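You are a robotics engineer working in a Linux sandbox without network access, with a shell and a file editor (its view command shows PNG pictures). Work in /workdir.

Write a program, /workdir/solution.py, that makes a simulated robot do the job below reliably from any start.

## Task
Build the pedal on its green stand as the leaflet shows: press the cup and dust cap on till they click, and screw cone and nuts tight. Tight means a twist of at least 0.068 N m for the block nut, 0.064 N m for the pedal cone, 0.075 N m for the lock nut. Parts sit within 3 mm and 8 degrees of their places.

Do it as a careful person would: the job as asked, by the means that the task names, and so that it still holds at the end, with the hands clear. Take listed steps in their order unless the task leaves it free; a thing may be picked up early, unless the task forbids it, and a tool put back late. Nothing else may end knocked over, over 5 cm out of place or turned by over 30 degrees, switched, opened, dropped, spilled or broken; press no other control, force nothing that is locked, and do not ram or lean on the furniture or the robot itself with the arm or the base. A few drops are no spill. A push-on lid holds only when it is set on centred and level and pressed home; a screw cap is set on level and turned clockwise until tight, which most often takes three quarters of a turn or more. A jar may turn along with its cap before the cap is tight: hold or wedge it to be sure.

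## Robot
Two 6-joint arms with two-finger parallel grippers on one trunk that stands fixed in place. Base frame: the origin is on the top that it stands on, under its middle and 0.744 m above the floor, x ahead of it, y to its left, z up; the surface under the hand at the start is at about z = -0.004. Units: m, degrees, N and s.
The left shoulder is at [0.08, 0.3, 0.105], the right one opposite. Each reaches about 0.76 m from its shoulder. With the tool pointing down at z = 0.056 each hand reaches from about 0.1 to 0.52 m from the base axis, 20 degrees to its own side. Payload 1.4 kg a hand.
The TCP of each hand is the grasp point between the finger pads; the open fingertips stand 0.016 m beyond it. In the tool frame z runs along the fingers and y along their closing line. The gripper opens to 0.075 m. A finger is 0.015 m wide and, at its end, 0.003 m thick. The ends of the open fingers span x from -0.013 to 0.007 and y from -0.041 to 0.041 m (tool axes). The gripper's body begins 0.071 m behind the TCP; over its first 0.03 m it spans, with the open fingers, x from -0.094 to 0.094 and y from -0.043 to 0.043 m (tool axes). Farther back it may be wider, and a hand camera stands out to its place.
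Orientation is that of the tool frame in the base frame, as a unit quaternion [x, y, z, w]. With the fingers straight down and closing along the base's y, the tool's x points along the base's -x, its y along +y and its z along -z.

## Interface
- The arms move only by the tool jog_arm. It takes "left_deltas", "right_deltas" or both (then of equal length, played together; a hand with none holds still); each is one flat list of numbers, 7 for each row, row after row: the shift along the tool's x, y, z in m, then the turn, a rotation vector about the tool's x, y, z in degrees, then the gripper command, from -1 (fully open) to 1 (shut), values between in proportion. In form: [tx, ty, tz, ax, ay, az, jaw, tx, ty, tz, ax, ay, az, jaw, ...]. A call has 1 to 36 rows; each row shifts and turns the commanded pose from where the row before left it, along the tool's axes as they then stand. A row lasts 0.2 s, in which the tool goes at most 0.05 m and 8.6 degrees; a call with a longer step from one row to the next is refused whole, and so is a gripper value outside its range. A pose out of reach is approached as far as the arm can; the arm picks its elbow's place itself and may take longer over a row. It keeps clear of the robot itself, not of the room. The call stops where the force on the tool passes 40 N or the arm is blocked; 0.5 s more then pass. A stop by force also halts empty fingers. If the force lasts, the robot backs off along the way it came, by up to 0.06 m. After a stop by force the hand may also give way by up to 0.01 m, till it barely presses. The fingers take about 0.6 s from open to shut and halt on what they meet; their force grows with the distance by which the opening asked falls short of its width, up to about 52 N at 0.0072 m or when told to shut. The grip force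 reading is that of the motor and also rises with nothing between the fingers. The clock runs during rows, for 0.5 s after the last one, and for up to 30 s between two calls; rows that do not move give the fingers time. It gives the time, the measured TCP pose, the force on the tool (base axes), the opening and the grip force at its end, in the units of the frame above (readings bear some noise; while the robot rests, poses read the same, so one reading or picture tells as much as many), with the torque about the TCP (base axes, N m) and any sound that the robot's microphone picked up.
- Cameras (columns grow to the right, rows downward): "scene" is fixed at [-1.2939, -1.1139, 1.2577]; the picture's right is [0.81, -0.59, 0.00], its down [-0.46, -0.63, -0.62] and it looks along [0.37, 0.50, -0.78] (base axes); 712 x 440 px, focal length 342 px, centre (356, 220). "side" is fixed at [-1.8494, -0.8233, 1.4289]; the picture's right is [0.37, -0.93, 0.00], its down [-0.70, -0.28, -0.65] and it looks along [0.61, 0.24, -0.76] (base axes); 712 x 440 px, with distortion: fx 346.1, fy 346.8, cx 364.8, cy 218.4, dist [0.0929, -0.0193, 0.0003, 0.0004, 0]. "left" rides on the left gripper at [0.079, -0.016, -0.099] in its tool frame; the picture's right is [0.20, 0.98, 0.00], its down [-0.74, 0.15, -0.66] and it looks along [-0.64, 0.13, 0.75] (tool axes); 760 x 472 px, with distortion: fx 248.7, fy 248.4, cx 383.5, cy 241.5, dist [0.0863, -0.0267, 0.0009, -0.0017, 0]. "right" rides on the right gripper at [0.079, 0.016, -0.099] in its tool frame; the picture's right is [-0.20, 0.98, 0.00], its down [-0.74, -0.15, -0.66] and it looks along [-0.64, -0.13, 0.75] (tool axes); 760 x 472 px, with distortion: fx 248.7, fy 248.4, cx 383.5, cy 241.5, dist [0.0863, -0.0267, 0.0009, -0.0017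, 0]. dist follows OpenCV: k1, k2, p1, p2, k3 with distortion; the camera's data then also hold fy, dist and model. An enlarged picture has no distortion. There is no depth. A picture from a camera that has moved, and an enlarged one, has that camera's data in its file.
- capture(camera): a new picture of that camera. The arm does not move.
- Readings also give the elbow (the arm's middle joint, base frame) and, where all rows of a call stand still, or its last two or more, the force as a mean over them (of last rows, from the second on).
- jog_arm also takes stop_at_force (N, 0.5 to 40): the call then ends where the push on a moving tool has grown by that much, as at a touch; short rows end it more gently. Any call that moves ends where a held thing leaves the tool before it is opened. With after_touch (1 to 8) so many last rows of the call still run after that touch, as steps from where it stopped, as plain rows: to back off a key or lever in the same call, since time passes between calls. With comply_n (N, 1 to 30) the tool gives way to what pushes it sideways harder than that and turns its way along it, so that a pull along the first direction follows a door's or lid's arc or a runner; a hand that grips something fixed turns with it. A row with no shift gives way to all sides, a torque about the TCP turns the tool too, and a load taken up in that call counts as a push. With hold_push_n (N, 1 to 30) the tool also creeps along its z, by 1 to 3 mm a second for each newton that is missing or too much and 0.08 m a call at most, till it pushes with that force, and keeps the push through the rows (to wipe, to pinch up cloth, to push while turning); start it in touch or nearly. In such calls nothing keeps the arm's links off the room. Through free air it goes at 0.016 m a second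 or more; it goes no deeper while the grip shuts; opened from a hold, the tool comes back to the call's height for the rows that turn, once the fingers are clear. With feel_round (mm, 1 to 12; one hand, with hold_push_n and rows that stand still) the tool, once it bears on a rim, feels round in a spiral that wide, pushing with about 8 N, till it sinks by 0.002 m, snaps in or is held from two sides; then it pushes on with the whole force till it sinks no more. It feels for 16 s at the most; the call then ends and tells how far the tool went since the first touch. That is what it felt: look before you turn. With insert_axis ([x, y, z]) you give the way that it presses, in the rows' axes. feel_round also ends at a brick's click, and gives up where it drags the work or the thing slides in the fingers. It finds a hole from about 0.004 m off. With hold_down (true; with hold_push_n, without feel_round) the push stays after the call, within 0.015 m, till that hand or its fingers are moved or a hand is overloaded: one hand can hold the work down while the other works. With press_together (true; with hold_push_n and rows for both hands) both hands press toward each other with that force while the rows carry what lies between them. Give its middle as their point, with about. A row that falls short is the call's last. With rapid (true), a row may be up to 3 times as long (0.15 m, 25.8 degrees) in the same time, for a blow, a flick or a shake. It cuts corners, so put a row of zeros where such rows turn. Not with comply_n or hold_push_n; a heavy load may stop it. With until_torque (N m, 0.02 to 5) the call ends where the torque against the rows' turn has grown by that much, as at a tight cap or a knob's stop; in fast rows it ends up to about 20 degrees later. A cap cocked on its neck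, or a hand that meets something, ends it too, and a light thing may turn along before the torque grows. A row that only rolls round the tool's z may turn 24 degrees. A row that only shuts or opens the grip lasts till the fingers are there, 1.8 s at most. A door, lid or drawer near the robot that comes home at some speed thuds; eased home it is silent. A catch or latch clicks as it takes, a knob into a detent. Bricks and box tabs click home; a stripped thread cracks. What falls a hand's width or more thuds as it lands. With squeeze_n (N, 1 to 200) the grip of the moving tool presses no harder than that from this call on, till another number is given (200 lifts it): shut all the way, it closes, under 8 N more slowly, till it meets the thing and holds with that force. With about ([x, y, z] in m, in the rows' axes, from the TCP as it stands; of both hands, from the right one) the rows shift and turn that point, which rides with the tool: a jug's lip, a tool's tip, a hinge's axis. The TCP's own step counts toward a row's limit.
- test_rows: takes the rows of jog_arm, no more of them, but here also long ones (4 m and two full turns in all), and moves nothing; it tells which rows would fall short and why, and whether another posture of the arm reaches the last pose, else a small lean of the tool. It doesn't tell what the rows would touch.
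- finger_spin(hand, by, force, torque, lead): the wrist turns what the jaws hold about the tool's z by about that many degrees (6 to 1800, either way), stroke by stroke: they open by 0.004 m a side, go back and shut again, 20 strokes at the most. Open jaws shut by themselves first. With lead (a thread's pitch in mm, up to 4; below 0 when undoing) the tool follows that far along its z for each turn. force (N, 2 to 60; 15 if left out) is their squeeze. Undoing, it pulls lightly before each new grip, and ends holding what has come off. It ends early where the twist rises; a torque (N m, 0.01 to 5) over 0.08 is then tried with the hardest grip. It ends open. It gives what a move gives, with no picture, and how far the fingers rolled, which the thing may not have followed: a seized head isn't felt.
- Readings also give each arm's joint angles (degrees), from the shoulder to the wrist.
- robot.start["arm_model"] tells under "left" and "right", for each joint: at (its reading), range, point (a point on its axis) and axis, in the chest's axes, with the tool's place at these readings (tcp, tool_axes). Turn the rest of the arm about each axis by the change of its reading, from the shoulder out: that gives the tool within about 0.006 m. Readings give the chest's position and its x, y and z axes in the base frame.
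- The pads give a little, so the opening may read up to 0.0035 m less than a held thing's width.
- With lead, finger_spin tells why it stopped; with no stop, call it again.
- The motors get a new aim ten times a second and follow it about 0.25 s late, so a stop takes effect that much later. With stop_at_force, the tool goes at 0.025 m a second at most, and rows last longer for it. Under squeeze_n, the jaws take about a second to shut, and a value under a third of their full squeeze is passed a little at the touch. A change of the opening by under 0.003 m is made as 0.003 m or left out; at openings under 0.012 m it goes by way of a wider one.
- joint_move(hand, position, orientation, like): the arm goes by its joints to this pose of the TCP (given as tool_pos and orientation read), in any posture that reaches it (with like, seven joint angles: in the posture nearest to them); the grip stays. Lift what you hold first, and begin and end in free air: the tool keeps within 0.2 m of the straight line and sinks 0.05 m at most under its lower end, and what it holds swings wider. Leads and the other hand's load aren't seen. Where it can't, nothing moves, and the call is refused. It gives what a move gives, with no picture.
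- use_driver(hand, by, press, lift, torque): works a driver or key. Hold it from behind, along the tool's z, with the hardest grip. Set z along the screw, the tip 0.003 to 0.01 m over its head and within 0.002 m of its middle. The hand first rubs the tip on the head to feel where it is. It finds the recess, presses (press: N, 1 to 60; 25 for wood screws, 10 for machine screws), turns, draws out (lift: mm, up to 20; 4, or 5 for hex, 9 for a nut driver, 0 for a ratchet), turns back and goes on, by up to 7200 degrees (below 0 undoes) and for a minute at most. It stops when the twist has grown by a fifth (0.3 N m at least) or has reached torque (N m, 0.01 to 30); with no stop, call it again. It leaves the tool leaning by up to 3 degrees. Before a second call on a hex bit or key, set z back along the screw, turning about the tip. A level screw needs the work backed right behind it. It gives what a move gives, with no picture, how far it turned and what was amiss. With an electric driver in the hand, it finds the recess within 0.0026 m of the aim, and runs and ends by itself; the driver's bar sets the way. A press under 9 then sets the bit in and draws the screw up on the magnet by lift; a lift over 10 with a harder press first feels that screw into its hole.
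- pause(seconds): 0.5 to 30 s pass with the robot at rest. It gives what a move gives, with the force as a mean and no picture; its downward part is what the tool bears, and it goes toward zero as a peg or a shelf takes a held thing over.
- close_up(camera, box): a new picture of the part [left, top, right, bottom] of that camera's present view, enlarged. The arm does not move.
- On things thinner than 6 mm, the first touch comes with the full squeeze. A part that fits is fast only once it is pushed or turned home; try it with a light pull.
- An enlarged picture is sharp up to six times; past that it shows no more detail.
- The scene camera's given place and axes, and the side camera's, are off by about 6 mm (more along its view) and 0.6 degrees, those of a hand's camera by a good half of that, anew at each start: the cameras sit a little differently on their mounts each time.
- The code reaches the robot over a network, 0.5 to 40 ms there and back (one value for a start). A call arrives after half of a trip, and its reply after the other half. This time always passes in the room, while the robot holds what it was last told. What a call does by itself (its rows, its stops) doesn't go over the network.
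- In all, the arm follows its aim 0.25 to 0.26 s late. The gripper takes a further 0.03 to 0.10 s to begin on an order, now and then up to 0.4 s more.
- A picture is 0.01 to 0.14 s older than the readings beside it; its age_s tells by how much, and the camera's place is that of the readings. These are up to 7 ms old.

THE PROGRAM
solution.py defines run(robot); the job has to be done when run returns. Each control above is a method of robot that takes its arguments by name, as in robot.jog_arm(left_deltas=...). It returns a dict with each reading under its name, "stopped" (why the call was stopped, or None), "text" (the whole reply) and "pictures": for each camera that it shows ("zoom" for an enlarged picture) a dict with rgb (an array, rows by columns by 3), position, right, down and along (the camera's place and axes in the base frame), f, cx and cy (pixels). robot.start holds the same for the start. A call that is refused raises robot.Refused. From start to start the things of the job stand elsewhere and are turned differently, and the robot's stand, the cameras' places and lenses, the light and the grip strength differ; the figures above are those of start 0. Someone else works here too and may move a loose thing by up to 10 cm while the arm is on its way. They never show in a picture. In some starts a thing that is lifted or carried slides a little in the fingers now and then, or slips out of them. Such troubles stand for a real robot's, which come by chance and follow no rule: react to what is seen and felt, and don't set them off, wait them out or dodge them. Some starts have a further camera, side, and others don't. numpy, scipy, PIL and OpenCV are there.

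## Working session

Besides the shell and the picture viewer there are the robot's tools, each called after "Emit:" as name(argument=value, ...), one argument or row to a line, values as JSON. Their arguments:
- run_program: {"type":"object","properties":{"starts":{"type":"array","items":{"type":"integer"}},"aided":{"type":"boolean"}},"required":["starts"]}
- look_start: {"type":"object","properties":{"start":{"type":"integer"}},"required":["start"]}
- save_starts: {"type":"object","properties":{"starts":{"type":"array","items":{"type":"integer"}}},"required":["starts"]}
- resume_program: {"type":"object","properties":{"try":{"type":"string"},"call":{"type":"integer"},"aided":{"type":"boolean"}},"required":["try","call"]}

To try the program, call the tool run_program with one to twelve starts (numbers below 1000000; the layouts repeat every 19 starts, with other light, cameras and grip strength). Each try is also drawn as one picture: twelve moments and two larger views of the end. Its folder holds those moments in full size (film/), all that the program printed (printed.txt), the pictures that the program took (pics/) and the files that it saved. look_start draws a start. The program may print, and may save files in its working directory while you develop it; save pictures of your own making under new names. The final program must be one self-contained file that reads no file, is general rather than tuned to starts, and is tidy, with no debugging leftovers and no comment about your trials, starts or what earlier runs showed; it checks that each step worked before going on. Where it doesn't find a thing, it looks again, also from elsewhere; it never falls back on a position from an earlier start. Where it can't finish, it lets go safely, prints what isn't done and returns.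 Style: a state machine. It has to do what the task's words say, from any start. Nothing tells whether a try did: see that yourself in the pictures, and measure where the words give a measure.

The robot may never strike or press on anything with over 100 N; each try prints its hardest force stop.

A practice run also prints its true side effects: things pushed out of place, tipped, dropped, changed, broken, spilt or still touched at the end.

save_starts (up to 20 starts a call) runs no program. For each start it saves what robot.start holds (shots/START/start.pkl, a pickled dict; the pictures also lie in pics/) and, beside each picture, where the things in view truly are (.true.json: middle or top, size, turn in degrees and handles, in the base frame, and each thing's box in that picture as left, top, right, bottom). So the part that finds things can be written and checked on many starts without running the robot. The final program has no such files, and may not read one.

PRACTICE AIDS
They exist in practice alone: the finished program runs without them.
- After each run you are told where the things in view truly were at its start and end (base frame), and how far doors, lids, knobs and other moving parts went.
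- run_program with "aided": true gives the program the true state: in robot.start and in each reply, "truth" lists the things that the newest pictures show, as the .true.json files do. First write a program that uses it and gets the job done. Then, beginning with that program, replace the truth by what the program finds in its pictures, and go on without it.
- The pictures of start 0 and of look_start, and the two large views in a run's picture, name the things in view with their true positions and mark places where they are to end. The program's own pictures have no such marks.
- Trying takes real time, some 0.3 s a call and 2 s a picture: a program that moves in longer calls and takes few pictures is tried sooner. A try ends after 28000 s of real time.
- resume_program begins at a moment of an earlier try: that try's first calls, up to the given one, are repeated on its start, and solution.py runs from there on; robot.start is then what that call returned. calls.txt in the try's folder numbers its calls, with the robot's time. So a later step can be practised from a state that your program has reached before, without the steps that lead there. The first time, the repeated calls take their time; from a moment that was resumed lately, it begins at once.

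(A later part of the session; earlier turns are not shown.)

```bash
cd /workdir && cat src/f_arm.py src/g_find.py
```

```text
from e_kin import *


# ---------------------------------------------------------------- one arm

class Setback(Exception):
    """A step that did not work out and may be tried again."""


class Arm:
    """Moves one arm to true poses, in spite of its friction and of the flaws in its readings."""
    WIDEST = 75 * MM
    HIGH = np.array([0, -20, 80, 85, 90, 0]) * DEG
    PARKED = np.array([18, -20, 80, 85, 90, 0]) * DEG
    STEP_SCATTER = np.array([0.12, 0.25, 0.25, 0.15, 0.15, 0.15]) * DEG
    SLACK = spread(0.7 * MM, 0.12 * DEG)
    STIFFNESS = np.array([80, 80, 80, 10, 10, 10])
    LIMIT_MARGIN = 2 * DEG

    def __init__(self, robot, side):
        self.robot, self.side = robot, side
        self.outward = 1 if side == "left" else -1
        self.told = self.drawn = self.real = Linkage(robot.start, side)
        self.sightings = []
        self.slack = np.zeros(6)
        self.travelled = 0.0
        self.lag = np.outer([-1, 1], [0.35, 0.6, 0.8, 0.9, 0.65, 0.65]) * DEG
        self.opening = self.WIDEST
        self.part = self.twin = self.way_out = None
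        self.sounds = []
        self._take(robot.start)
        self.aim, self.adrift = self.angles, True
        self.lens = robot.start["pictures"][side]
        self.told_eye = apply(inverse(self.hand), self.lens["position"])
        axes = Rotation.from_matrix(np.transpose([self.lens[k] for k in ("right", "down", "along")])).as_matrix()
        self.mount = pose(np.array([79, -16 * self.outward, -99]) * MM, self.hand[:3, :3].T @ axes)
        self.links = [Shape(50).lathe([(radius, -radius), (radius, norm(link) / MM + radius)])
                      for radius, link in zip(LINK_RADII, np.diff(self.told.points[1:5], axis=0))]

    def _take(self, reply):
        self.reply = reply
        self.angles = self.told.read(reply, self.side)
        self.width = reply[self.side + "_gripper_width"]
        self.sounds += [str(reply["heard"])] if reply.get("heard") else []

    # where it is

    @property
    def hand(self):
        return nudged(self.real.forward(self.angles), self.slack)

    @property
    def foot(self):
        return self.real.points[0]

    def reach(self, hand, seed=None):
        """The motor angles for a true pose of the hand, or None."""
        if seed is None:
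            seed = np.array([0, 20, 85, 45, 90, 0]) * DEG
            wrist = apply(hand, np.array([-44, 0, -166]) * MM)
            seed[0] = wrap(heading(self.real.forward(seed)[:3, 3] - self.foot) - heading(wrist - self.foot))
            seed[5] = -heading(self.real.forward(seed)[:3, :3].T @ hand[:3, 0])
        angles = self.real.solve(nudged(hand, -self.slack), seed)
        return angles if self.real.margin(angles) > self.LIMIT_MARGIN else None

    def hand_bodies(self, hand, width):
        fingers = [(shape, hand @ pose(EY * side * width / 2)) for side, shape in FINGERS.items()]
        return [*fingers, (PALM, hand), (CAMERA_CASE, hand @ self.mount)]

    def load(self, hand):
        return [(self.part.shape, hand @ self.part.frame)] if self.part else []

    def link_bodies(self, angles):
        points = self.real.chain(angles)[1]
        return [(shape, pose(a, upright(b - a))) for shape, a, b in zip(self.links, points[1:], points[2:])]

    def bodies(self):
        return self.hand_bodies(self.hand, self.width) + self.load(self.hand) + self.link_bodies(self.angles)

    def learn(self, angles, camera, information):
        """Takes in where the camera truly is at these motor angles; information is that of its pose."""
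        to_hand = lever((camera @ inverse(self.mount))[:3, 3] - camera[:3, 3])
        covariance = to_hand @ np.linalg.inv(information + np.eye(6)) @ to_hand.T + self.SLACK
        self.sightings.append((angles, camera, covariance))
        self.recalibrate()

    def recalibrate(self):
        self.real = self.drawn.calibrated([(angles, camera @ inverse(self.mount), covariance)
                                           for angles, camera, covariance in self.sightings])
        self.slack = np.zeros(6)

    # moving

    def command(self, aims, openings=None, **options):
        """Sends the motors through aims, a row or more for each. Tells why the call stopped early, if it did."""
        rows, most = [], np.array([48 * MM, 8.3 * DEG]) * (3 if options.get("rapid") else 1)
        for aim, opening in zip(aims, [self.opening] * len(aims) if openings is None else openings):
            aim = np.clip(aim, self.told.limits[:, 0] + 0.5 * DEG, self.told.limits[:, 1] - 0.5 * DEG)
            for count in itertools.count(1):
                frames = [self.told.forward(angles) for angles in np.linspace(self.aim, aim, count + 1)]
                steps = np.array([difference(inverse(a) @ b, HERE) for a, b in zip(frames, frames[1:])])
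                if (np.linalg.norm(steps.reshape(-1, 2, 3), axis=2) < most).all():
                    break
            jaw = np.clip(1 - 2 * opening / self.WIDEST, -1, 1)
            rows += [[*step[:3], *step[3:] / DEG, jaw] for step in steps]
            self.travelled += sweep(aim - self.aim) + 0.1 * MM
            self.aim, self.opening = aim, opening
        for first in range(0, len(rows), 36):
            deltas = {self.side + "_deltas": np.ravel(rows[first:first + 36]).tolist()}
            self._take(self.robot.jog_arm(**deltas, **options))
            if self.reply["stopped"]:
                self.twin._take(self.reply)
                for arm in (self, self.twin):
                    arm.aim, arm.adrift = arm.angles, True
                return self.reply["stopped"]
        return None

    def leading(self, path):
        """Aims that lead each joint along path by the lag that its friction causes, and each joint's last way."""
        aims, way = [], np.zeros(6)
        for before, angles in zip([self.angles, *path], path):
            way = np.clip(way + (angles - before) / (0.04 * DEG), -1, 1)
            aims.append(angles + (self.lag[0] * (1 - way) + self.lag[1] * (1 + way)) / 2)
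        return aims, way

    def drive(self, path, free=True):
        """Goes through the motor angles of path; in free air it learns the joints' lag from where it ends."""
        aims, way = self.leading(path)
        brisk = sweep(path[-1] - [self.angles, *path][-2]) > 15 * MM
        stopped = self.command(aims + aims[-1:] * (3 if brisk and free else 1))
        if stopped:
            raise Setback(f"the {self.side} arm was stopped: {stopped}")
        lag = self.aim - self.angles
        for joint in np.nonzero(free & (np.abs(way) == 1) & (np.abs(lag) < 2.2 * DEG))[0]:
            row = int(way[joint] > 0)
            self.lag[row, joint] += np.clip(0.2 * (lag[joint] - self.lag[row, joint]), -0.07 * DEG, 0.07 * DEG)

    def line(self, start, end, seed, pace):
        """Motor angles that take the hand straight from start to end by pace a row, or None."""
        twist, path = difference(end, start), []
        count = int(max(norm(twist[:3]), 0.15 * norm(twist[3:])) / pace) + 1
        for k in range(1, count + 1):
            path.append(self.reach(nudged(start, twist * k / count), path[-1] if path else seed))
            if path[-1] is None:
                return None
        return path

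    def glide(self, hand, pace=10 * MM, free=True):
        path = self.line(self.hand, hand, self.angles, pace)
        if path is None:
            raise Setback(f"the {self.side} arm cannot reach")
        self.drive(path, free)

    def nudge(self, hand, point, weights, free=True):
        """One small move toward a pose, by those joints that spoil least with their scatter at the point."""
        carry = weights @ lever(point - self.hand[:3, 3])
        error, effects = carry @ difference(hand, self.hand), carry @ self.real.jacobian(self.angles)[1]
        choices = []
        for used in itertools.product((0, 1), repeat=6):
            columns = effects * used
            step = np.linalg.solve(columns.T @ columns + 1e-5 * np.eye(6), columns.T @ error)
            if any(used):
                choices.append((norm(columns @ step - error) ** 2 + norm(columns * self.STEP_SCATTER) ** 2, step))
        self.drive([self.angles + min(choices, key=lambda choice: choice[0])[1]], free)

    def miss(self, hand, point, weights):
        return norm(weights @ lever(point - self.hand[:3, 3]) @ difference(hand, self.hand))

    def settle(self, hand, point, weights, tolerance, tries=6):
        for _ in range(tries):
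            if self.miss(hand, point, weights) < tolerance:
                break
            self.nudge(hand, point, weights)

    def rest(self):
        self._take(self.robot.pause(seconds=0.5))

    def let_go(self, opening):
        """Eases the joints, so that the hand does not spring aside, and opens the fingers."""
        eased = self.leading([self.angles])[0][0]
        self.command([eased] * 3, [self.opening, opening, opening])

    def back_out(self):
        """Leaves a tight place along the straight way by which the hand came in."""
        if self.way_out:
            way, end = self.way_out
            lengths = np.arange((end - self.hand[:3, 3]) @ way, 0, -4 * MM)
            path = next(filter(None, (self.line(self.hand, shifted(self.hand, length * way), self.angles, 8 * MM)
                                      for length in lengths)), None)
            if path:
                self.drive(path, free=False)
            self.way_out = None

    def take_bearings(self):
        """In free air, makes the robot's commanded pose agree with the aim that is kept here."""
        frame = self.told.forward(self.aim)
        self._take(self.robot.joint_move(hand=self.side, position=frame[:3, 3].tolist(),
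                                         orientation=Rotation.from_matrix(frame[:3, :3]).as_quat().tolist(),
                                         like=np.insert(self.aim / DEG, 2, 0).tolist()))
        self.adrift = False

    def set_opening(self, opening, **options):
        if opening != self.opening or options:
            self.command([self.aim] * 2, [opening] * 2, **options)

    def holds(self, width):
        return -4 * MM < self.width - width < 0.16 * width + 0.5 * MM

    # seeing

    def camera(self, hand=None, blockers=()):
        hand = self.hand if hand is None else hand
        return Camera(self.lens, hand @ self.mount, [*self.hand_bodies(hand, self.width)[:3], *blockers])

    def _picture(self, points, border):
        if points is None:
            return self.robot.capture(camera=self.side)["pictures"][self.side]
        camera = self.camera()
        pixels = np.clip(camera.project(points), 0, camera.size)
        low, high = pixels.min(axis=0), pixels.max(axis=0)
        size = camera.size * np.clip(((high - low + 2 * border) / camera.size).max(), 1 / 6, 0.7)
        corner = np.clip((low + high - size) / 2, 0, camera.size - size)
        return self.robot.close_up(camera=self.side, box=[int(v) for v in (*corner, *(corner + size))])["pictures"]["zoom"]

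    def look(self, points=None, blockers=(), border=12):
        """A picture with the arm at rest, enlarged around the points if any are given."""
        for _ in range(3):
            picture = self._picture(points, border)
            if norm(apply(self.told.forward(self.angles), self.told_eye) - picture["position"]) < 0.6 * MM:
                break
            trace("   crept", (apply(self.told.forward(self.angles), self.told_eye) - picture["position"]) / MM)  # DEV
            self.rest()
        camera = self.camera(blockers=blockers)
        return View(picture, camera.frame, camera.blockers)
from f_arm import *


# ---------------------------------------------------------------- finding things in pictures

def on_level(view, pixels, height):
    """Where the rays through the pixels come down to a height; far away for those that do not."""
    rays = view.rays(pixels)
    return view.eye + rays * (height - view.eye[2]) / np.minimum(rays[:, 2:], -0.01)


def camera_doubt(view, frame, shift, turn):
    """The covariance that a doubt about the camera's pose gives to a frame in its view."""
    carry = lever(frame[:3, 3] - view.eye)
    return carry @ spread(shift, turn) @ carry.T


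def best_fit(view, bodies, guesses, reach, doubt, tries=3, middle=None):
    """Slides each guessed frame over the picture by up to reach pixels, and fits the likeliest places."""
    middle = bodies[0][0].middle if middle is None else middle
    pixels = max(shape.radius for shape, _ in bodies) * view.focal[0] / norm(apply(guesses[0], middle) - view.eye)
    cell = int(np.clip(round(pixels / 35), 2, 4))
    places = [(score, guess, swung(view, guess, apply(guess, middle), shift)) for guess in guesses
              for score, shift in view.slide(placed(bodies, guess), reach, cell, tries)]
    places.sort(key=lambda place: -place[0])
    fits = [fit_edges([view], bodies, frame, doubt(guess), guess, (2.5 * cell, 2 * cell, 4, 3, 2))
            for _, guess, frame in places[:tries]]
    best = max(fits, key=lambda fit: fit.merit, default=Fit(guesses[0]))
    if best.score == 0:
        return best
    loosened = fit_edges([view], bodies, best.frame, doubt(best.expected), best.expected, (7 * cell, 4 * cell, 2 * cell, 4, 2))
    return max(best, loosened, key=lambda fit: fit.merit)


def find_stand(view):
    """The best fit of the stand to the greenest patches of a picture whose camera is placed in the base frame."""
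    green = cv2.medianBlur(view.tone[..., 2] - 0.3 * view.tone[..., 1], 5)
    usual, most = np.percentile(green, [80, 99.9])
    best = Fit(HERE)
    for share in (0.5, 0.7, 0.3):
        mask = (green > usual + share * (most - usual)).astype(np.uint8)
        mask = cv2.morphologyEx(mask, cv2.MORPH_CLOSE, np.ones((7, 7), np.uint8))
        _, _, stats, centres = cv2.connectedComponentsWithStats(mask)
        for area, centre in zip(stats[1:, cv2.CC_STAT_AREA], centres[1:]):
            spot = on_level(view, centre, 25 * MM)[0]
            distance = norm(spot - view.eye)
            if norm(spot) < 0.7 and 0.0015 < area * (distance / view.focal[0]) ** 2 < 0.06 and best.score < 0.55:
                guesses = [pose(view.eye + scale * (spot - view.eye) - 20 * MM * EZ, rotation(EZ * yaw * DEG))
                           for scale in (0.86, 0.93, 1, 1.07, 1.15) for yaw in range(0, 180, 12)]
                fit = best_fit(view, [(STAND, HERE)], guesses, 24, lambda f: camera_doubt(view, f, 40 * MM, 8 * DEG), 8)
                if fit.score > best.score and view.sees(apply(fit.frame, STAND.points)).mean() > 0.6:
                    best = fit
    return best


def find_leaflet(views):
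    """The best fit of the leaflet's bright sheet on either long side of the board."""
    low, high = LEAFLET_SHEET * MM
    share = np.linspace(-0.9, 0.9, 8)
    across, up = np.r_[share, share, [-1] * 8, [1] * 8], np.r_[[-1] * 8, [1] * 8, share, share]
    rims = [np.c_[across * 0.21 * scale, (low + high + np.outer(up * scale, high - low)) / 2] for scale in (0.94, 1.06)]
    depths = np.arange(0.17, 0.35, 0.008)
    spots = np.array(list(itertools.product(np.arange(-0.3, 0.3, 0.008), [*depths, *-depths], [TABLE_LEVEL])))
    guesses = []
    for side, yaw in itertools.product((-1, 1), np.arange(-24, 25, 3) * DEG):
        axes, places = rotation(EZ * (yaw + (side < 0) * np.pi)), spots[spots[:, 1] * side > 0]
        contrast = np.zeros(len(places))
        for view in views:
            inner, outer = (view.project((places[:, None] + rim @ axes.T).reshape(-1, 3)) for rim in rims)
            shown = (view.inside(inner) & view.inside(outer)).reshape(len(places), -1)
            inner, outer = (view.sample(view.tone[..., 0], p.reshape(len(places), -1, 2)) for p in (inner, outer))
            contrast += (np.clip(inner - outer, -0.4, 0.4) * shown).sum(axis=1)
        guesses.append((contrast.max(), pose(places[contrast.argmax()], axes)))
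    frame = max(guesses, key=lambda guess: guess[0])[1]
    return fit_edges(views, [(LEAFLET, HERE)], frame, spread(np.array([15, 15, 2]) * MM, np.array([0.3, 0.3, 4]) * DEG))


def find_mount(arm):
    """Where the camera sits on the hand, from its pictures of the fingers at several openings."""
    normal, pull, count = np.linalg.inv(spread(4 * MM, 0.05 * DEG)), np.zeros(6), 0
    for opening in np.array([16, 30, 48, 75]) * MM:
        arm.set_opening(opening)
        hand, fingers = arm.hand, arm.hand_bodies(HERE, arm.width)[:2]
        view = arm.look(np.vstack([apply(hand @ own, shape.points) for shape, own in fingers]), border=8)
        view.frame, view.blockers = arm.mount, []
        guesses = [pose(along * MM * arm.mount[:3, 2]) for along in (-6, -3, 0, 3, 6)]
        guesses = [pose(guess[:3, 3] + swung(view, HERE, np.zeros(3), shift)[:3, 3]) for guess in guesses
                   for _, shift in view.slide(placed(fingers, guess), 0.08 * view.focal[0], 3)]
        fit = max((fit_edges([view], fingers, guess, spread(20 * MM, 0.05 * DEG), HERE, (12, 8, 5, 3, 2))
                   for guess in guesses), key=lambda fit: fit.score)
        trace("  mount", opening, round(fit.score, 2), (fit.frame[:3, 3] / MM).round(2))  # DEV
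        if fit.score > 0.45:
            normal, pull, count = normal + fit.info, pull + fit.info @ difference(fit.frame, HERE), count + 1
    return inverse(nudged(HERE, np.linalg.solve(normal, pull))) @ arm.mount if count > 1 else None
```

```bash
cd /workdir && cat src/h_cell.py src/i_gauge.py
```

```text
from g_find import *


# ---------------------------------------------------------------- the workplace

class Cell:
    """Both arms and all that they must keep clear of. Poses are in the board's frame, whose origin is under the stand."""
    BERTH = 20 * MM
    STAND_POINTS = np.array([(0, 0, 165), (55, 40, 19), (55, -40, 19), (-55, 40, 19), (-55, -40, 19)]) * MM
    POSTURE_RANGE = (-25, -30, 40, 10, 45, -100), (100, 60, 140, 85, 135, 100)

    def __init__(self, robot):
        self.arms = [Arm(robot, "left"), Arm(robot, "right")]
        self.arms[0].twin, self.arms[1].twin = self.arms[::-1]
        self.board = HERE
        self.furniture = []
        self.parts = [Part(step.kind) for step in STEPS]
        self.random = np.random.default_rng(0)
        self.postures = self.random.uniform(*self.POSTURE_RANGE, (12000, 6)) * DEG
        self.setbacks = 0
        self._hands = {}

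    @property
    def floor(self):
        return [(TABLE, self.board), (BOARD, self.board)]

    def peg(self, step):
        return self.board @ pose(np.array(step.peg) * MM)

    def small_things(self, without=()):
        """The stand, the parts that no hand holds, and the bare pegs."""
        lying = [part for part in self.parts if part.frame is not None and part.holder is None]
        pegs = [pose(self.peg(step)[:3, 3] * (1, 1, 0)) for step in STEPS]
        return [(STAND, HERE), *((part.shape, part.frame) for part in lying if part not in without),
                *((PEG, peg) for peg in pegs if all(norm(part.frame[:2, 3] - peg[:2, 3]) > 12 * MM for part in lying))]

    def things(self, without=()):
        return self.floor + self.furniture + self.small_things(without)

    def heard(self, *words):
        return any(word in sound for arm in self.arms for sound in arm.sounds for word in words)

    def hush(self):
        for arm in self.arms:
            arm.sounds.clear()

    def hands(self, arm):
        """The hand's pose in each of the sample postures."""
        if arm not in self._hands:
            self._hands[arm] = np.array([arm.real.forward(angles) for angles in self.postures])
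        return self._hands[arm]

    def room(self, arm, angles, enough, also=()):
        """The room, up to enough, that an arm has to the known things, and over the height of any loose thing."""
        frame, links = arm.real.forward(angles), arm.link_bodies(angles)
        hand = arm.hand_bodies(frame, arm.width) + arm.load(frame)
        obstacles = [*self.things(), *arm.twin.bodies(), *also]
        return np.array([clearance(hand, [*obstacles, links[0]], 2 * clearance(links, obstacles, enough / 2)),
                         clearance(hand, [(CLUTTER, HERE)], enough)])

    def passable(self, arm, route):
        ends = [(angles, self.room(arm, angles, self.BERTH)) for angles in (route[0], route[-1])]
        for start, end in zip(route, route[1:]):
            between = np.linspace(start, end, int(sweep(end - start) / (15 * MM)) + 2)[1:]
            for angles in self.random.permutation(between):
                needed = np.min([room - 2 * MM + 0.06 * sweep(angles - at) for at, room in ends], axis=0)
                if (self.room(arm, angles, self.BERTH) < np.minimum(needed, self.BERTH)).any():
                    return False
        return True

    def routes(self, arm, goal):
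        """Ways through joint space from where the arm is to goal: the shorter ones first, or after a setback the higher."""
        def raised(angles, share):
            return angles + share * np.r_[0, (arm.HIGH - angles)[1:]]

        shares = [(0, 0), (0.25, 0), (0, 0.25), (0.25, 0.25), (0.6, 0.25), (0.25, 0.6), (0.6, 0.6), (1, 1)]
        for first, second in shares[::-1] if self.setbacks % 2 else shares:
            yield [arm.angles, raised(arm.angles, first), raised(goal, second), goal]
        for _ in range(150):
            stops = [raised(end, self.random.random()) + self.random.normal(0, 10 * DEG, 6) for end in (arm.angles, goal)]
            if all(arm.real.margin(angles) > arm.LIMIT_MARGIN for angles in stops):
                yield [arm.angles, *stops, goal]

    def go_to_any(self, arm, goals):
        """Takes the arm to the first of a few goals to which there is a free way, and tells whether there was one."""
        for goal in itertools.islice(goals, 6):
            for route in self.routes(arm, goal):
                if self.passable(arm, route):
                    if arm.adrift:
                        arm.take_bearings()
                    arm.slack = np.zeros(6)
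                    arm.drive([angles for start, end in zip(route, route[1:])
                               for angles in np.linspace(start, end, int(sweep(end - start) / (45 * MM)) + 2)[1:]])
                    return True
        return False

    def travel(self, arm, goal):
        if not self.go_to_any(arm, [goal]):
            raise Setback(f"the {arm.side} arm has no free way")

    def enter(self, descent):
        """Takes an arm to the start of a descent, and notes that as its way out."""
        arm = descent.arm
        self.travel(arm, descent.above)
        arm.way_out = descent.way, arm.hand[:3, 3]

    def viewpoints(self, arm, points, cost, blockers, berth=1.5 * BERTH, also=()):
        """Free postures from which the arm's camera sees the points, by the cost of the camera's offset from them."""
        cameras = self.hands(arm) @ arm.mount
        offsets = cameras[:, :3, 3] - np.mean(points, axis=0)
        x, y, z = np.einsum("ijk,ij->ki", cameras[:, :3, :3], -offsets)
        ahead = np.nonzero((np.abs(x) < 0.75 * z) & (y > -0.7 * z) & (y < 0.1 * z))[0]
        for angles in self.postures[ahead[np.argsort(cost(offsets[ahead], self.postures[ahead]))]]:
            if arm.camera(arm.real.forward(angles), blockers).sees(points, 15).all() \
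                    and self.room(arm, angles, berth, also).min() >= berth:
                yield angles

    def look(self, arm, points=None, without=(), **options):
        """A picture in which all but the shapes and parts in without count as standing in the way."""
        blockers = [body for body in self.things(without) + arm.twin.bodies() if body[0] not in without]
        return arm.look(points, blockers, **options)

    # getting to know the place

    def raise_arms(self):
        self._hands.clear()
        for arm in self.arms:
            arm.real = arm.told
            if arm.command([np.r_[np.clip(arm.angles[0], 0, arm.PARKED[0]), arm.HIGH[1:]]]):
                raise Setback(f"the {arm.side} arm cannot rise")
            arm.take_bearings()

    def glances(self, arm):
        """Pictures from high up, turning farther toward the middle each time."""
        for swing, roll in ((15, -45), (40, 0), (45, -40), (70, 0), (10, 0)):
            whim = self.random.uniform(-3, 3, 6) * (2, 1, 1, 0, 2, 3) * min(self.setbacks, 2)
            arm.drive([arm.HIGH + (whim + (swing, 0, 0, 0, 0, roll)) * DEG])
            yield arm.look()

    def find_board(self):
        """Sets the board's frame, with y toward the leaflet, and places both arms in it."""
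        half_turn, board = pose(axes=rotation(EZ * np.pi)), None
        for arm in self.arms:
            seen = []
            for view in self.glances(arm):
                fit = find_stand(view)
                if fit.score > 0.48:
                    stand = fit_edges([view], [(STAND, HERE), (BOARD, HERE)], fit.frame, spread(20 * MM, 6 * DEG)).frame
                    board = levelled(stand) if board is None else board
                    stand = stand if stand[:3, 0] @ board[:3, 0] > 0 else stand @ half_turn
                    seen.append((arm.angles, view.moved(inverse(stand))))
                if len(seen) == 2:
                    break
            if not seen:
                raise Setback(f"the {arm.side} camera does not find the stand")
            if arm is self.arms[0]:
                leaflet = find_leaflet([view for _, view in seen])
                if leaflet.score < 0.4:
                    raise Setback("the leaflet is not found")
                turn = HERE if leaflet.frame[1, 3] > 0 else half_turn
                board, seen = board @ turn, [(angles, view.moved(turn)) for angles, view in seen]
                self.furniture = [(LEAFLET, turn @ leaflet.frame), (WALL, HERE), (POLE, inverse(board))]
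            arm.drawn, arm.sightings = arm.told.bent(np.zeros((7, 6)), inverse(board)), []
            for angles, view in seen:
                arm.learn(angles, view.frame, np.linalg.inv(spread(3 * MM, 0.4 * DEG)))
            arm.drive([arm.PARKED])

    def sight_stand(self, arm, reach):
        """A picture of the stand, which may show up to the angle reach off its place, and the stand's fit in it."""
        built = [part for part in self.parts if part.step and part.kind in (BLOCK, PLATE)]
        view = self.look(arm, STAND.corners, [STAND, BOARD, TABLE, *built], border=reach * arm.lens["f"])
        guesses = [turned(HERE, unit(STAND.middle - view.eye) * roll, STAND.middle) for roll in np.linspace(-reach, reach, 5)]
        bodies = [(STAND, HERE), *((part.shape, part.frame) for part in built)]
        fit = best_fit(view, bodies, guesses, reach * view.focal[0], lambda f: spread(50 * MM, 20 * DEG))
        trace("  sight", view.n, arm.side, round(fit.score, 2), (difference(inverse(fit.frame) @ arm.hand, arm.hand) / np.repeat([MM, DEG], 3)).round(1))  # DEV
        return view, fit

    def follow_stand(self, arm):
        """Looks whether the stand has slid on the board, and takes the frame of all poses along with it."""
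        def cost(offsets, postures):
            known = np.min([np.linalg.norm(postures - angles, axis=1) for angles, _, _ in arm.sightings], axis=0)
            return 8 * np.abs(np.linalg.norm(offsets, axis=1) - 0.25) + known + 0.35 * np.linalg.norm(postures - arm.angles, axis=1)

        if self.go_to_any(arm, self.viewpoints(arm, self.STAND_POINTS, cost, self.furniture + arm.twin.bodies())):
            fit = self.sight_stand(arm, 5 * DEG)[1]
            moved = pose(apply(fit.frame, 0.1 * EZ) * (1, 1, 0), levelled(fit.frame)[:3, :3])
            trace("  stand moved", difference(moved, HERE) / np.repeat([MM, DEG], 3))  # DEV
            if fit.score > 0.42 and norm(difference(moved, HERE) / np.repeat([2.5 * MM, 0.7 * DEG], 3)) > 1:
                self.move_frame(inverse(moved))

    def move_frame(self, change):
        self.board, self.furniture = change @ self.board, placed(self.furniture, change)
        for part in self.parts:
            if part.frame is not None and not (part.step or part.holder):
                part.frame = change @ part.frame
        for arm in self.arms:
            arm.drawn = arm.drawn.bent(np.zeros((7, 6)), change)
            arm.sightings = [(angles, change @ camera, covariance) for angles, camera, covariance in arm.sightings]
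            arm.recalibrate()
        self._hands.clear()

    def calibrate(self, arm):
        """Views the stand from postures that differ as much as they can."""
        def cost(offsets, postures):
            novelty = np.min([np.linalg.norm(postures - angles, axis=1) for angles, _, _ in arm.sightings], axis=0)
            away = np.linalg.norm(postures - arm.angles, axis=1)
            return 8 * np.abs(np.linalg.norm(offsets, axis=1) - distance) - np.minimum(novelty, 1.2) + 0.35 * away

        for distance in np.r_[0.36, 0.33, 0.3, [0.25] * 8]:
            berth = self.BERTH * np.interp(len(arm.sightings), (2, 6), (3.5, 1.5))
            blockers = self.furniture + arm.twin.bodies()
            if self.go_to_any(arm, self.viewpoints(arm, self.STAND_POINTS, cost, blockers, berth)):
                view, fit = self.sight_stand(arm, np.interp(len(arm.sightings), (2, 6), (7, 3)) * DEG)
                if fit.score > 0.48:
                    arm.learn(arm.angles, inverse(fit.frame) @ view.frame, lever(-view.eye).T @ fit.info @ lever(-view.eye))
        mount = find_mount(arm)
        if len(arm.sightings) < 9 or mount is None:
            raise Setback(f"the {arm.side} arm's camera has not seen enough")
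        arm.mount = mount
        arm.recalibrate()
        del self._hands[arm]

    def park(self, arm):
        if sweep(arm.angles - arm.PARKED) > 50 * MM:
            self.travel(arm, arm.PARKED)
from h_cell import *


# ---------------------------------------------------------------- measuring

def slip(part, size):
    """The doubt about a held part that may have slid and turned between the pads."""
    carry, turn = lever(part.frame[:3, 3] - PAD), np.array([6, 9, 6] if part.kind.swivels else [1.2, 2, 1.2])
    return carry @ spread(size * np.array([1, 0.3, 1]) * MM, np.minimum(size * turn, 12) * DEG) @ carry.T


class Gauge:
    """A Kalman filter over the slack of both arms and the pose of one part, fed with close pictures."""
    SLACK = spread(1.5 * MM, 0.35 * DEG)
    PLAY = 0.09 * DEG
    JITTER = spread(0.06 * MM, 0.02 * DEG)
    LEAST_SCORE = 0.36
    PIVOTS = (0, -10, 10, -20, 20, -32, 32, -45, 45)
    TIPS = np.array([(0, 0, 165), (-26, 0, 148), (26, 0, 148), (-26, 0, 122), (26, 0, 122)]) * MM

    def __init__(self, cell):
        self.cell = cell
        self.covariance = block_diag(self.SLACK, self.SLACK, self.SLACK)
        self.marks = {arm: -np.inf for arm in cell.arms}
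        self.part = self.doubt = None

    def _slot(self, arm):
        return slice(0, 6) if arm is self.cell.arms[0] else slice(6, 12)

    def _carried(self, arm, frame):
        """How the state moves a frame that rides with an arm's hand."""
        rows = np.zeros((6, 18))
        if arm:
            rows[:, self._slot(arm)] = lever(frame[:3, 3] - arm.hand[:3, 3])
        return rows

    def _catch_up(self, part):
        """Allows for the arms' moves since the last picture, and for a new part or a new doubt about it."""
        if part and (part is not self.part or part.doubt is not self.doubt):
            self.covariance = block_diag(self.covariance[:12, :12], part.doubt)
        self.part = part
        for arm in self.cell.arms:
            slot, kept = self._slot(arm), np.exp((self.marks[arm] - arm.travelled) / (250 * MM))
            play = arm.real.jacobian(arm.angles)[1] * self.PLAY * (kept < 1)
            self.covariance[slot] *= kept
            self.covariance[:, slot] *= kept
            self.covariance[slot, slot] += (1 - kept ** 2) * self.SLACK + play @ play.T + self.JITTER
            self.marks[arm] = arm.travelled

    def _fit(self, arm, view, bodies, guesses, rows, anchor):
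        """Fits bodies at one of the guessed frames, which the state moves as rows tell."""
        view.frame = arm.hand @ arm.mount
        doubt = rows @ self.covariance @ rows.T + self.JITTER / 10
        carry = lever(guesses[0][:3, :3] @ anchor)[:3]
        reach = 3 * np.sqrt(np.linalg.eigvalsh(carry @ doubt @ carry.T)[-1]) / norm(apply(guesses[0], anchor) - view.eye)
        fit = best_fit(view, bodies, guesses, min(6 + reach * view.focal[0], 150), lambda _: doubt, 3, anchor)
        self.told = "%.2f/%d %s" % (fit.score, fit.count, "" if fit.info is None else (carry @ difference(fit.frame, fit.expected) / MM).round(1))  # DEV
        return fit if fit.count >= 25 else Fit(fit.frame)

    def _absorb(self, fit, rows):
        doubt = rows @ self.covariance @ rows.T + self.JITTER / 10
        gain = self.covariance @ rows.T @ np.linalg.inv(doubt)
        change = gain @ difference(fit.frame, fit.expected)
        self.covariance = self.covariance - gain @ (doubt - np.linalg.inv(np.linalg.inv(doubt) + fit.info)) @ gain.T
        for arm in self.cell.arms:
            arm.slack = arm.slack + change[self._slot(arm)]
        self.part.frame = nudged(self.part.frame, change[12:])
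        self.part.doubt = self.doubt = self.covariance[12:, 12:].copy()

    def _blockers(self, without):
        hands = [body for arm in self.cell.arms for body in arm.hand_bodies(arm.hand, arm.width)[:3]]
        return hands + [(part.shape, part.place) for part in self.cell.parts if part.frame is not None and part not in without]

    def _see_pedal(self, arm, view):
        built = [part for part in self.cell.parts if part.step and part.kind in (PLATE, CUP) and part is not self.part]
        bodies, rows = [(STAND, HERE), *((part.shape, part.frame) for part in built)], -self._carried(arm, HERE)
        view.blockers, view.ranging = self._blockers(built), abs(unit(view.eye[:2])[1]) > 0.5
        fit = self._fit(arm, view, bodies, [HERE], rows, self.TIPS.mean(axis=0))
        trace("   pedal", view.n, arm.side, self.told)  # DEV
        if fit.score > 0.35:
            self._absorb(fit, rows)
        elif fit.count > 100:
            self.loosen(arm, 0.7)

    def _see_part(self, arm, view, variations):
        part = self.part
        view.blockers = [(STAND, HERE), *self._blockers([part])]
        rows = self._carried(part.holder, part.place) - self._carried(arm, part.place)
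        rows[:, 12:] = np.kron(np.eye(2), part.holder.hand[:3, :3] if part.holder else np.eye(3))
        fit = self._fit(arm, view, [(part.shape, HERE)], [part.place @ each for each in variations], rows, part.shape.middle)
        trace("   part ", view.n, arm.side, self.told)  # DEV
        if arm is part.holder and fit.score < max(self.LEAST_SCORE, 0.75 * part.clarity):
            kept, self.covariance = self.covariance, self.covariance + block_diag(np.zeros((12, 12)), slip(part, 4))
            pivoted = [turned(part.place, arm.hand[:3, 1] * turn * DEG, apply(arm.hand, PAD)) for turn in self.PIVOTS]
            slid = self._fit(arm, view, [(part.shape, HERE)], pivoted, rows, part.shape.middle)
            trace("   slid?", view.n, arm.side, self.told)  # DEV
            if slid.merit > fit.merit + 0.08:
                fit = slid
            else:
                self.covariance = kept
        if fit.score < self.LEAST_SCORE:
            return False
        part.frame = part.frame @ inverse(part.place) @ fit.expected
        part.clarity = fit.score if arm is part.holder else part.clarity
        self._absorb(fit, rows)
        return True

    def loosen(self, arm, size):
        """Adds to the doubt about where an arm is."""
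        self._catch_up(self.part)
        self.covariance[self._slot(arm), self._slot(arm)] += size ** 2 * self.SLACK

    def inspect(self, arm, part, variations=(HERE,)):
        """Improves a part's pose with one arm's camera, and tells whether the part shows there."""
        self._catch_up(part)
        corners, slot = apply(part.place, part.shape.corners), self._slot(arm).start
        doubt = part.doubt[0, 0] + self.covariance[slot, slot] * (arm is not part.holder)
        view = arm.look(corners, border=arm.lens["f"] * (4 * MM + 3 * np.sqrt(doubt)) / norm(corners.mean(axis=0) - arm.camera().eye))
        view.ranging = part.shape.radius > 15 * MM or arm is not part.holder
        return self._see_part(arm, view, variations)

    def measure(self, part, arms, variations=(HERE,)):
        """Improves the pose of a part on or over the pedal, and tells with which arms' cameras it shows."""
        self._catch_up(part)
        corners = apply(part.place, part.shape.corners[(part.shape.corners[:, 2] < 30 * MM) | bool(part.step)])
        views = {arm: arm.look(np.vstack([corners, self.TIPS]), border=15) for arm in arms}
        seen = []
        for arm in sorted(arms, key=lambda arm: arm is not part.holder):
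            if arm is not part.holder:
                self._see_pedal(arm, views[arm])
            views[arm].ranging = part.shape.radius > 15 * MM
            if self._see_part(arm, views[arm], variations):
                seen.append(arm)
        if part.holder in views:
            self._see_pedal(part.holder, views[part.holder])
        trace("  at", part.place[:3, 3] / MM, "lean", part.place[:2, 2] / DEG, "yaw", round(heading(part.place[:3, 0]) / DEG, 1), "in hand", part.frame[:3, 3] / MM, part.frame[:3, 2].round(3))  # DEV
        return seen

    def teach(self, arm):
        """Lets an arm's linkage take over what is known of its slack."""
        hand, carry, slot = arm.hand, lever(arm.camera().eye - arm.hand[:3, 3]), self._slot(arm)
        arm.learn(arm.angles, hand @ arm.mount, np.linalg.inv(carry @ self.covariance[slot, slot] @ carry.T))
        arm.slack = difference(hand, arm.real.forward(arm.angles))
```

```bash
cd /workdir && cat src/j_plan.py
```

```text
from i_gauge import *


# ---------------------------------------------------------------- choosing grips

@dataclass(eq=False)
class Grip:
    """A way to hold a part: its pose in the hand, and the band by which it is held."""
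    frame: np.ndarray
    band: Band
    cost: float = 0.0

    @property
    def width(self):
        return self.band.width * MM

    def moved(self, by):
        return Grip(self.frame @ by, self.band, self.cost)

    def hand(self, place):
        return place @ inverse(self.frame)


@dataclass(eq=False)
class Descent:
    """A straight approach to a part's place from the motor angles above; way points back along it."""
    arm: Arm
    grip: Grip
    place: np.ndarray
    opening: float
    above: np.ndarray
    cost: float
    way: np.ndarray

    @property
    def yaw(self):
        return heading(self.place[:3, 0])


def cheapest(choices):
    return min(filter(None, choices), key=lambda choice: choice.cost, default=None)


def grip_at(band, edge, lean, cost=0.0):
    """The grip whose fingertips reach to the height edge of a part, and lean by that angle from its axis."""
    axes = hand_axes(0, lean)
    reach = (TIP_CORNERS - PAD) @ axes[2]
    height = edge - (reach.min() if abs(lean) <= np.pi / 2 else reach.max())
    return Grip(inverse(pose((band.x * MM, 0, height) - axes @ PAD, axes)), band, cost)


def grips(kind, leans):
    for (rank, band), lean in itertools.product(enumerate(kind.bands), leans):
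        edge, best = (band.lowest, 35) if abs(lean) <= 90 else (band.highest, -155)
        if edge is not None:
            grip = grip_at(band, edge * MM, lean * DEG, 0.5 * rank * (band.x == 0) + abs(wrap((lean - best) * DEG)))
            yield grip.moved(pose(axes=rotation(-EZ * band.turns[0] * DEG)))


def grip_of(part):
    return Grip(part.frame, part.band)


def around(grip):
    """The opening at which the fingers pass around a part's corners."""
    return 1.1 * grip.width + 6.5 * MM


def turned_over(kind):
    return pose(2 * kind.shape.middle[2] * EZ, rotation(EX * np.pi))


def variants(kind, grip):
    """The grips that hold a part just as this one does, for all that can be told."""
    turned_ones = [grip.moved(pose(axes=rotation(EZ * (turn - grip.band.turns[0]) * DEG))) for turn in grip.band.turns]
    return turned_ones + [each.moved(turned_over(kind)) for each in turned_ones if kind.reversible]


def upright_grip(kind, grip):
    """The same grip with a reversible part counted as standing the way up that suits the hand."""
    return grip.moved(turned_over(kind)) if kind.reversible and grip.frame[:3, 2] @ (0.5, 0, 1) > 0 else grip


class Planner:
    """Finds grips, and poses for them, that the arms reach with room to spare."""
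    MARGIN = 4.5 * DEG
    HOVER = 22 * MM
    LEANS = (35, 27, 42, 18, 50, 60, 70, 80, 90, 8, -5, -20)
    ODD_LEANS = (-35, -50, -65, -80, -100, -120, -135, -150, -165, 180, 165, 150, 135, 120, 105)
    MEETING_RANGE = (0, -40, 45, -60, 35, -105), (100, 50, 150, 75, 145, 105)

    def __init__(self, cell):
        self.cell = cell
        self.postures = cell.random.uniform(*self.MEETING_RANGE, (15000, 6)) * DEG

    def strain(self, arm, angles):
        """How awkward a posture is; after a setback also how far it is out of favour, by chance."""
        near_limit = max(0.0, 1 - arm.real.margin(angles) / (12 * DEG))
        whim = 0.15 * min(self.cell.setbacks, 3) * self.cell.random.random()
        return near_limit + 0.25 * (angles[4] - np.pi / 2) ** 2 + 0.15 * angles[5] ** 2 + max(0.0, 1 - angles[2]) + whim

    def crowding(self, arm, angles, hand, opening, without=()):
        """How close a posture comes to things, or None if it is too close."""
        bodies, links = arm.hand_bodies(hand, opening), arm.link_bodies(angles)
        floor, furniture, small = self.cell.floor, self.cell.furniture, self.cell.small_things(without)
        return tightness((bodies[:2], floor, 0, 1), (bodies[2:], floor + small, 8, 20), (bodies[:2], small, 0.8, 5),
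                         (bodies + links, furniture, 12, 30), (bodies, links[:1], 15, 30), (links[1:], floor + small, 12, 25))

    def descent(self, arm, grip, place, opening, rises, without=(), way=EZ):
        """The way to a place from the farthest of rises (least, most) that the arm can make."""
        hand = grip.hand(place)
        angles, cost = arm.reach(hand), 0.0
        for rise in np.unique(np.r_[np.arange(0, rises[1], 12 * MM), rises]):
            higher = None if angles is None else arm.reach(shifted(hand, rise * way), angles)
            crowding = None if higher is None else self.crowding(arm, higher, shifted(hand, rise * way), opening, without)
            if crowding is None:
                if rise <= rises[0]:
                    return None
                cost += 6 * (rises[1] - rise)
                break
            angles, cost = higher, max(cost, crowding + self.strain(arm, higher))
        return Descent(arm, grip, place, opening, angles, cost + grip.cost, way)

    def easiest(self, arm, options, work_out, enough=3):
        """The best descent for the (grip, place) options, of which those with easy postures are tried first."""
        postures = [(arm.reach(grip.hand(place)), grip, place) for grip, place in options]
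        postures = sorted((p for p in postures if p[0] is not None), key=lambda p: self.strain(arm, p[0]))
        return cheapest(itertools.islice(filter(None, (work_out(grip, place) for _, grip, place in postures)), enough))

    def picking(self, arm, part, grip, place):
        """The way down to a part that lies at place, or that is to lie there."""
        def work_out(variant, _):
            for spare in (22, 14, 8):
                descent = self.descent(arm, variant, place, grip.width + spare * MM, (least, max(least, 115 * MM)), [part])
                if descent:
                    eye = (variant.hand(place) @ arm.mount)[:3, 3] + 20 * MM * EZ
                    unseen = hidden(apply(place, part.shape.corners), eye, self.cell.things([part])[2:], 0).mean()
                    descent.cost += 2 * unseen + (22 - spare) / 20
                    return descent
            return None

        least = 175 * MM - place[2, 3] if apply(place, part.shape.corners)[:, 2].min() > 50 * MM else 35 * MM
        hands = [(variant, variant.hand(place)) for variant in variants(part.kind, grip)]
        return self.easiest(arm, [(variant, place) for variant, hand in hands
                                  if abs(hand[2, 1]) < np.sin(12 * DEG) and hand[2, 2] < -np.cos(62 * DEG)], work_out)

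    def placing(self, arm, step, grip, part):
        """The way down the step's rod or spindle, as far as the fingers can go along."""
        def work_out(_, place):
            for drop in np.unique(np.minimum([0, 2, 4, 7, 10, 15], max(0, step.mouths[-1] - 3 - step.rest))) * MM:
                rise = step.mouths[0] * MM + self.HOVER - place[2, 3] - drop
                descent = self.descent(arm, grip, shifted(place, drop * EZ), grip.width + 5 * MM, (rise, rise), [part])
                if descent:
                    descent.cost += drop / (60 * MM if step.kind.thin else 8 * MM)
                    return descent
            return None

        folds = step.kind.folds if step.kind.keyed else 24
        return self.easiest(arm, [(grip, step.frame(step.rest * MM, 2 * np.pi * k / folds)) for k in range(folds)], work_out, 2)

    def building(self, part, step):
        """The (arm, grip) pairs with which a part can be built in, with the cost of that in the grip; the best first."""
        descents = filter(None, (self.placing(arm, step, grip, part)
                                 for arm in self.cell.arms for grip in grips(part.kind, self.LEANS)))
        return [(d.arm, Grip(d.grip.frame, d.grip.band, d.cost)) for d in sorted(descents, key=lambda d: d.cost)]

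    def direct(self, part, place, building):
        """The best descent to a part with one of the grips in which it can be built in."""
        best = None
        for arm, grip in building:
            if best is None or grip.cost + 0.3 < best.cost:
                best = cheapest([best, self.picking(arm, part, grip, place)])
        return best

    def meeting(self, giver, part, held, grip):
        """(How tight it is, the way of approach in the giver's hand) if one hand is to take what the other holds."""
        hand, cost = grip.hand(held.frame), 0.0
        way, mine = unit(EZ - hand[:3, 2]), giver.hand_bodies(HERE, held.width) + giver.hand_bodies(HERE, held.width + 12 * MM)
        for gap, spare in ((0, 0), (0, 18), (8, 18), (20, 18), (45, 18)):
            theirs = giver.twin.hand_bodies(shifted(hand, gap * MM * way), grip.width + spare * MM)
            tight = tightness((theirs[:2], mine[:2] + mine[4:6], 2, 8), (theirs[2:], mine[2:6], 12, 40), (theirs[:2], mine[2:4], 12, 30))
            if tight is None:
                return None
            cost = max(cost, tight)
        unseen = hidden(apply(held.frame, part.shape.corners), (hand @ giver.twin.mount)[:3, 3], mine[:4], 0).mean()
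        return cost + 2 * unseen, way

    def handing(self, giver, part, held, building):
        """The giver's motor angles, and the other arm's descent, for taking over a part in the grip held; or None."""
        def traits(hands):
            return np.hstack([hands[:, :3, 3], 0.15 * hands[:, :3, 0], 0.15 * hands[:, :3, 2]])

        taker = giver.twin
        meetings = [(variant, self.meeting(giver, part, held, variant))
                    for arm, grip in building if arm is taker for variant in variants(part.kind, grip)]
        meetings = sorted(((Grip(grip.frame, grip.band, grip.cost + meeting[0]), meeting[1])
                           for grip, meeting in meetings if meeting), key=lambda meeting: meeting[0].cost)
        if not meetings:
            return None
        offers, takes = (np.array([arm.real.forward(angles) for angles in self.postures]) for arm in (giver, taker))
        handy, tree, choices = np.nonzero(np.abs(offers[:, 2, 3] - 0.3) < 0.12)[0], KDTree(traits(takes)), []
        for grip, way in meetings[:24]:
            for index in handy[np.argsort(tree.query(traits(offers[handy] @ grip.hand(held.frame)))[0])[:6]]:
                angles, offer = self.postures[index], offers[index]
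                descent = self.descent(taker, grip, offer @ held.frame, grip.width + 18 * MM, (40 * MM, 60 * MM), [part],
                                       offer[:3, :3] @ way)
                if descent and self.apart(giver, angles, descent):
                    choices.append((descent.cost + self.strain(giver, angles), angles, descent))
        return min(choices, key=lambda choice: choice[0])[1:] if choices else None

    def apart(self, giver, angles, descent):
        """Whether the giver, at these motor angles, is clear of all things and of the arm that takes over."""
        taker, hand, links = descent.arm, descent.grip.hand(descent.place), giver.link_bodies(angles)
        mine, theirs = giver.hand_bodies(giver.real.forward(angles), 40 * MM), taker.link_bodies(taker.reach(hand))
        return tightness((mine, self.cell.things() + links[:1] + theirs, 45, 46), (mine, [(CLUTTER, HERE)], 25, 26),
                         (links, self.cell.things()[2:] + theirs + taker.hand_bodies(hand, 40 * MM), 25, 26)) is not None

    def clearings(self, part):
        """A few free spots on the board, those first that lie within easy reach of both arms."""
        spots = apply(self.cell.board, np.array(list(itertools.product(range(-220, 221, 10), range(-80, 81, 10), [0]))) * MM)
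        for shape, frame in self.cell.small_things([part]):
            spots = spots[shape.box_gap(apply(inverse(frame), spots)) > part.shape.radius + 18 * MM]
        while len(spots):
            spot = spots[np.argmin(sum((np.linalg.norm(spots - arm.foot, axis=1) - 0.3) ** 2 for arm in self.cell.arms))]
            spots = spots[np.linalg.norm(spots - spot, axis=1) > 70 * MM]
            yield spot

    def setting_down(self, arm, part, held, building=None):
        """A descent that lays a part on the board; with building, so that it can then be built in without more ado."""
        for spot, tilt in itertools.product(itertools.islice(self.clearings(part), 6), part.kind.rests):
            for attitude in part.kind.attitudes(tilt, 30 * DEG):
                descent = self.picking(arm, part, held, shifted(attitude, spot))
                if descent and (building is None or self.direct(part, descent.place, building)):
                    return descent
        return None

    def fetching(self, part, building):
        """The descent to a part from which it gets to the pedal with the least regripping."""
        direct = self.direct(part, part.frame, building)
        if direct:
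            return direct
        pickings = sorted(filter(None, (self.picking(arm, part, grip, part.frame) for arm in self.cell.arms
                                        for grip in grips(part.kind, self.LEANS + self.ODD_LEANS))),
                          key=lambda descent: descent.cost - 0.7 * descent.grip.cost)
        for sequel, descent in itertools.product((self.handing, self.setting_down), pickings[:8]):
            if sequel(descent.arm, part, descent.grip, building):
                return descent
        return cheapest(pickings)

    # screwing and pressing

    def stack(self, step):
        """The parts that the fingertips come close to, by design, while they fix a part."""
        return [part for part in self.cell.parts if part.step and (part.step.x == step.x or part.kind is PLATE)]

    def fixing(self, arm, part, grip, azimuth):
        """The way down to a part on the pedal for open fingers that lean toward azimuth."""
        place = part.step.held_at(part.frame[2, 3], azimuth)
        rise = 180 * MM - apply(grip.hand(place), TIP_CORNERS)[:, 2].min()
        return self.descent(arm, grip, place, around(grip), (rise, rise), self.stack(part.step))

    def pressing(self, part):
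        hold, found = part.step.hold, []
        for arm, lean in itertools.product(self.cell.arms, np.array([12, 20, 28, 36, 45]) * DEG):
            options = [(grip_at(hold, hold.lowest * MM, lean, 2 * lean), part.step.frame(part.frame[2, 3], turn * DEG))
                       for turn in ALL_ROUND]
            found.append(self.easiest(arm, options, lambda grip, place: self.fixing(arm, part, grip, heading(place[:3, 0]))))
        return cheapest(found)

    def turning(self, part):
        """The best (descent to a nut, angle through which the hand can swing, half of it to either side)."""
        step, choices = part.step, []
        for arm, lean in itertools.product(self.cell.arms, np.array([14, 21, 28, 36, 45]) * DEG):
            grip, arc = grip_at(step.hold, step.hold.lowest * MM, lean), []
            for azimuth in heading(-arm.foot) + np.arange(-90, 91, 5) * DEG:
                angles, crowding = arm.reach(grip.hand(shifted(step.held_at(part.frame[2, 3], azimuth), 3 * MM * EZ))), None
                if arm.real.margin(angles) > self.MARGIN:
                    crowding = self.crowding(arm, angles, grip.hand(step.held_at(0, azimuth)), around(grip), self.stack(step))
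                arc = [] if crowding is None else [*arc, (azimuth, crowding + 0.3 * self.strain(arm, angles))]
                for first in range(len(arc) - 5):
                    span, worst = azimuth - arc[first][0], max(cost for _, cost in arc[first:])
                    choices.append((worst + 3 / span + lean, arm, grip, azimuth, span))
        for _, arm, grip, azimuth, span in sorted(choices, key=lambda choice: choice[0]):
            descent = self.fixing(arm, part, grip, azimuth - span / 2)
            if descent:
                return descent, span
        return None, 0.0
```

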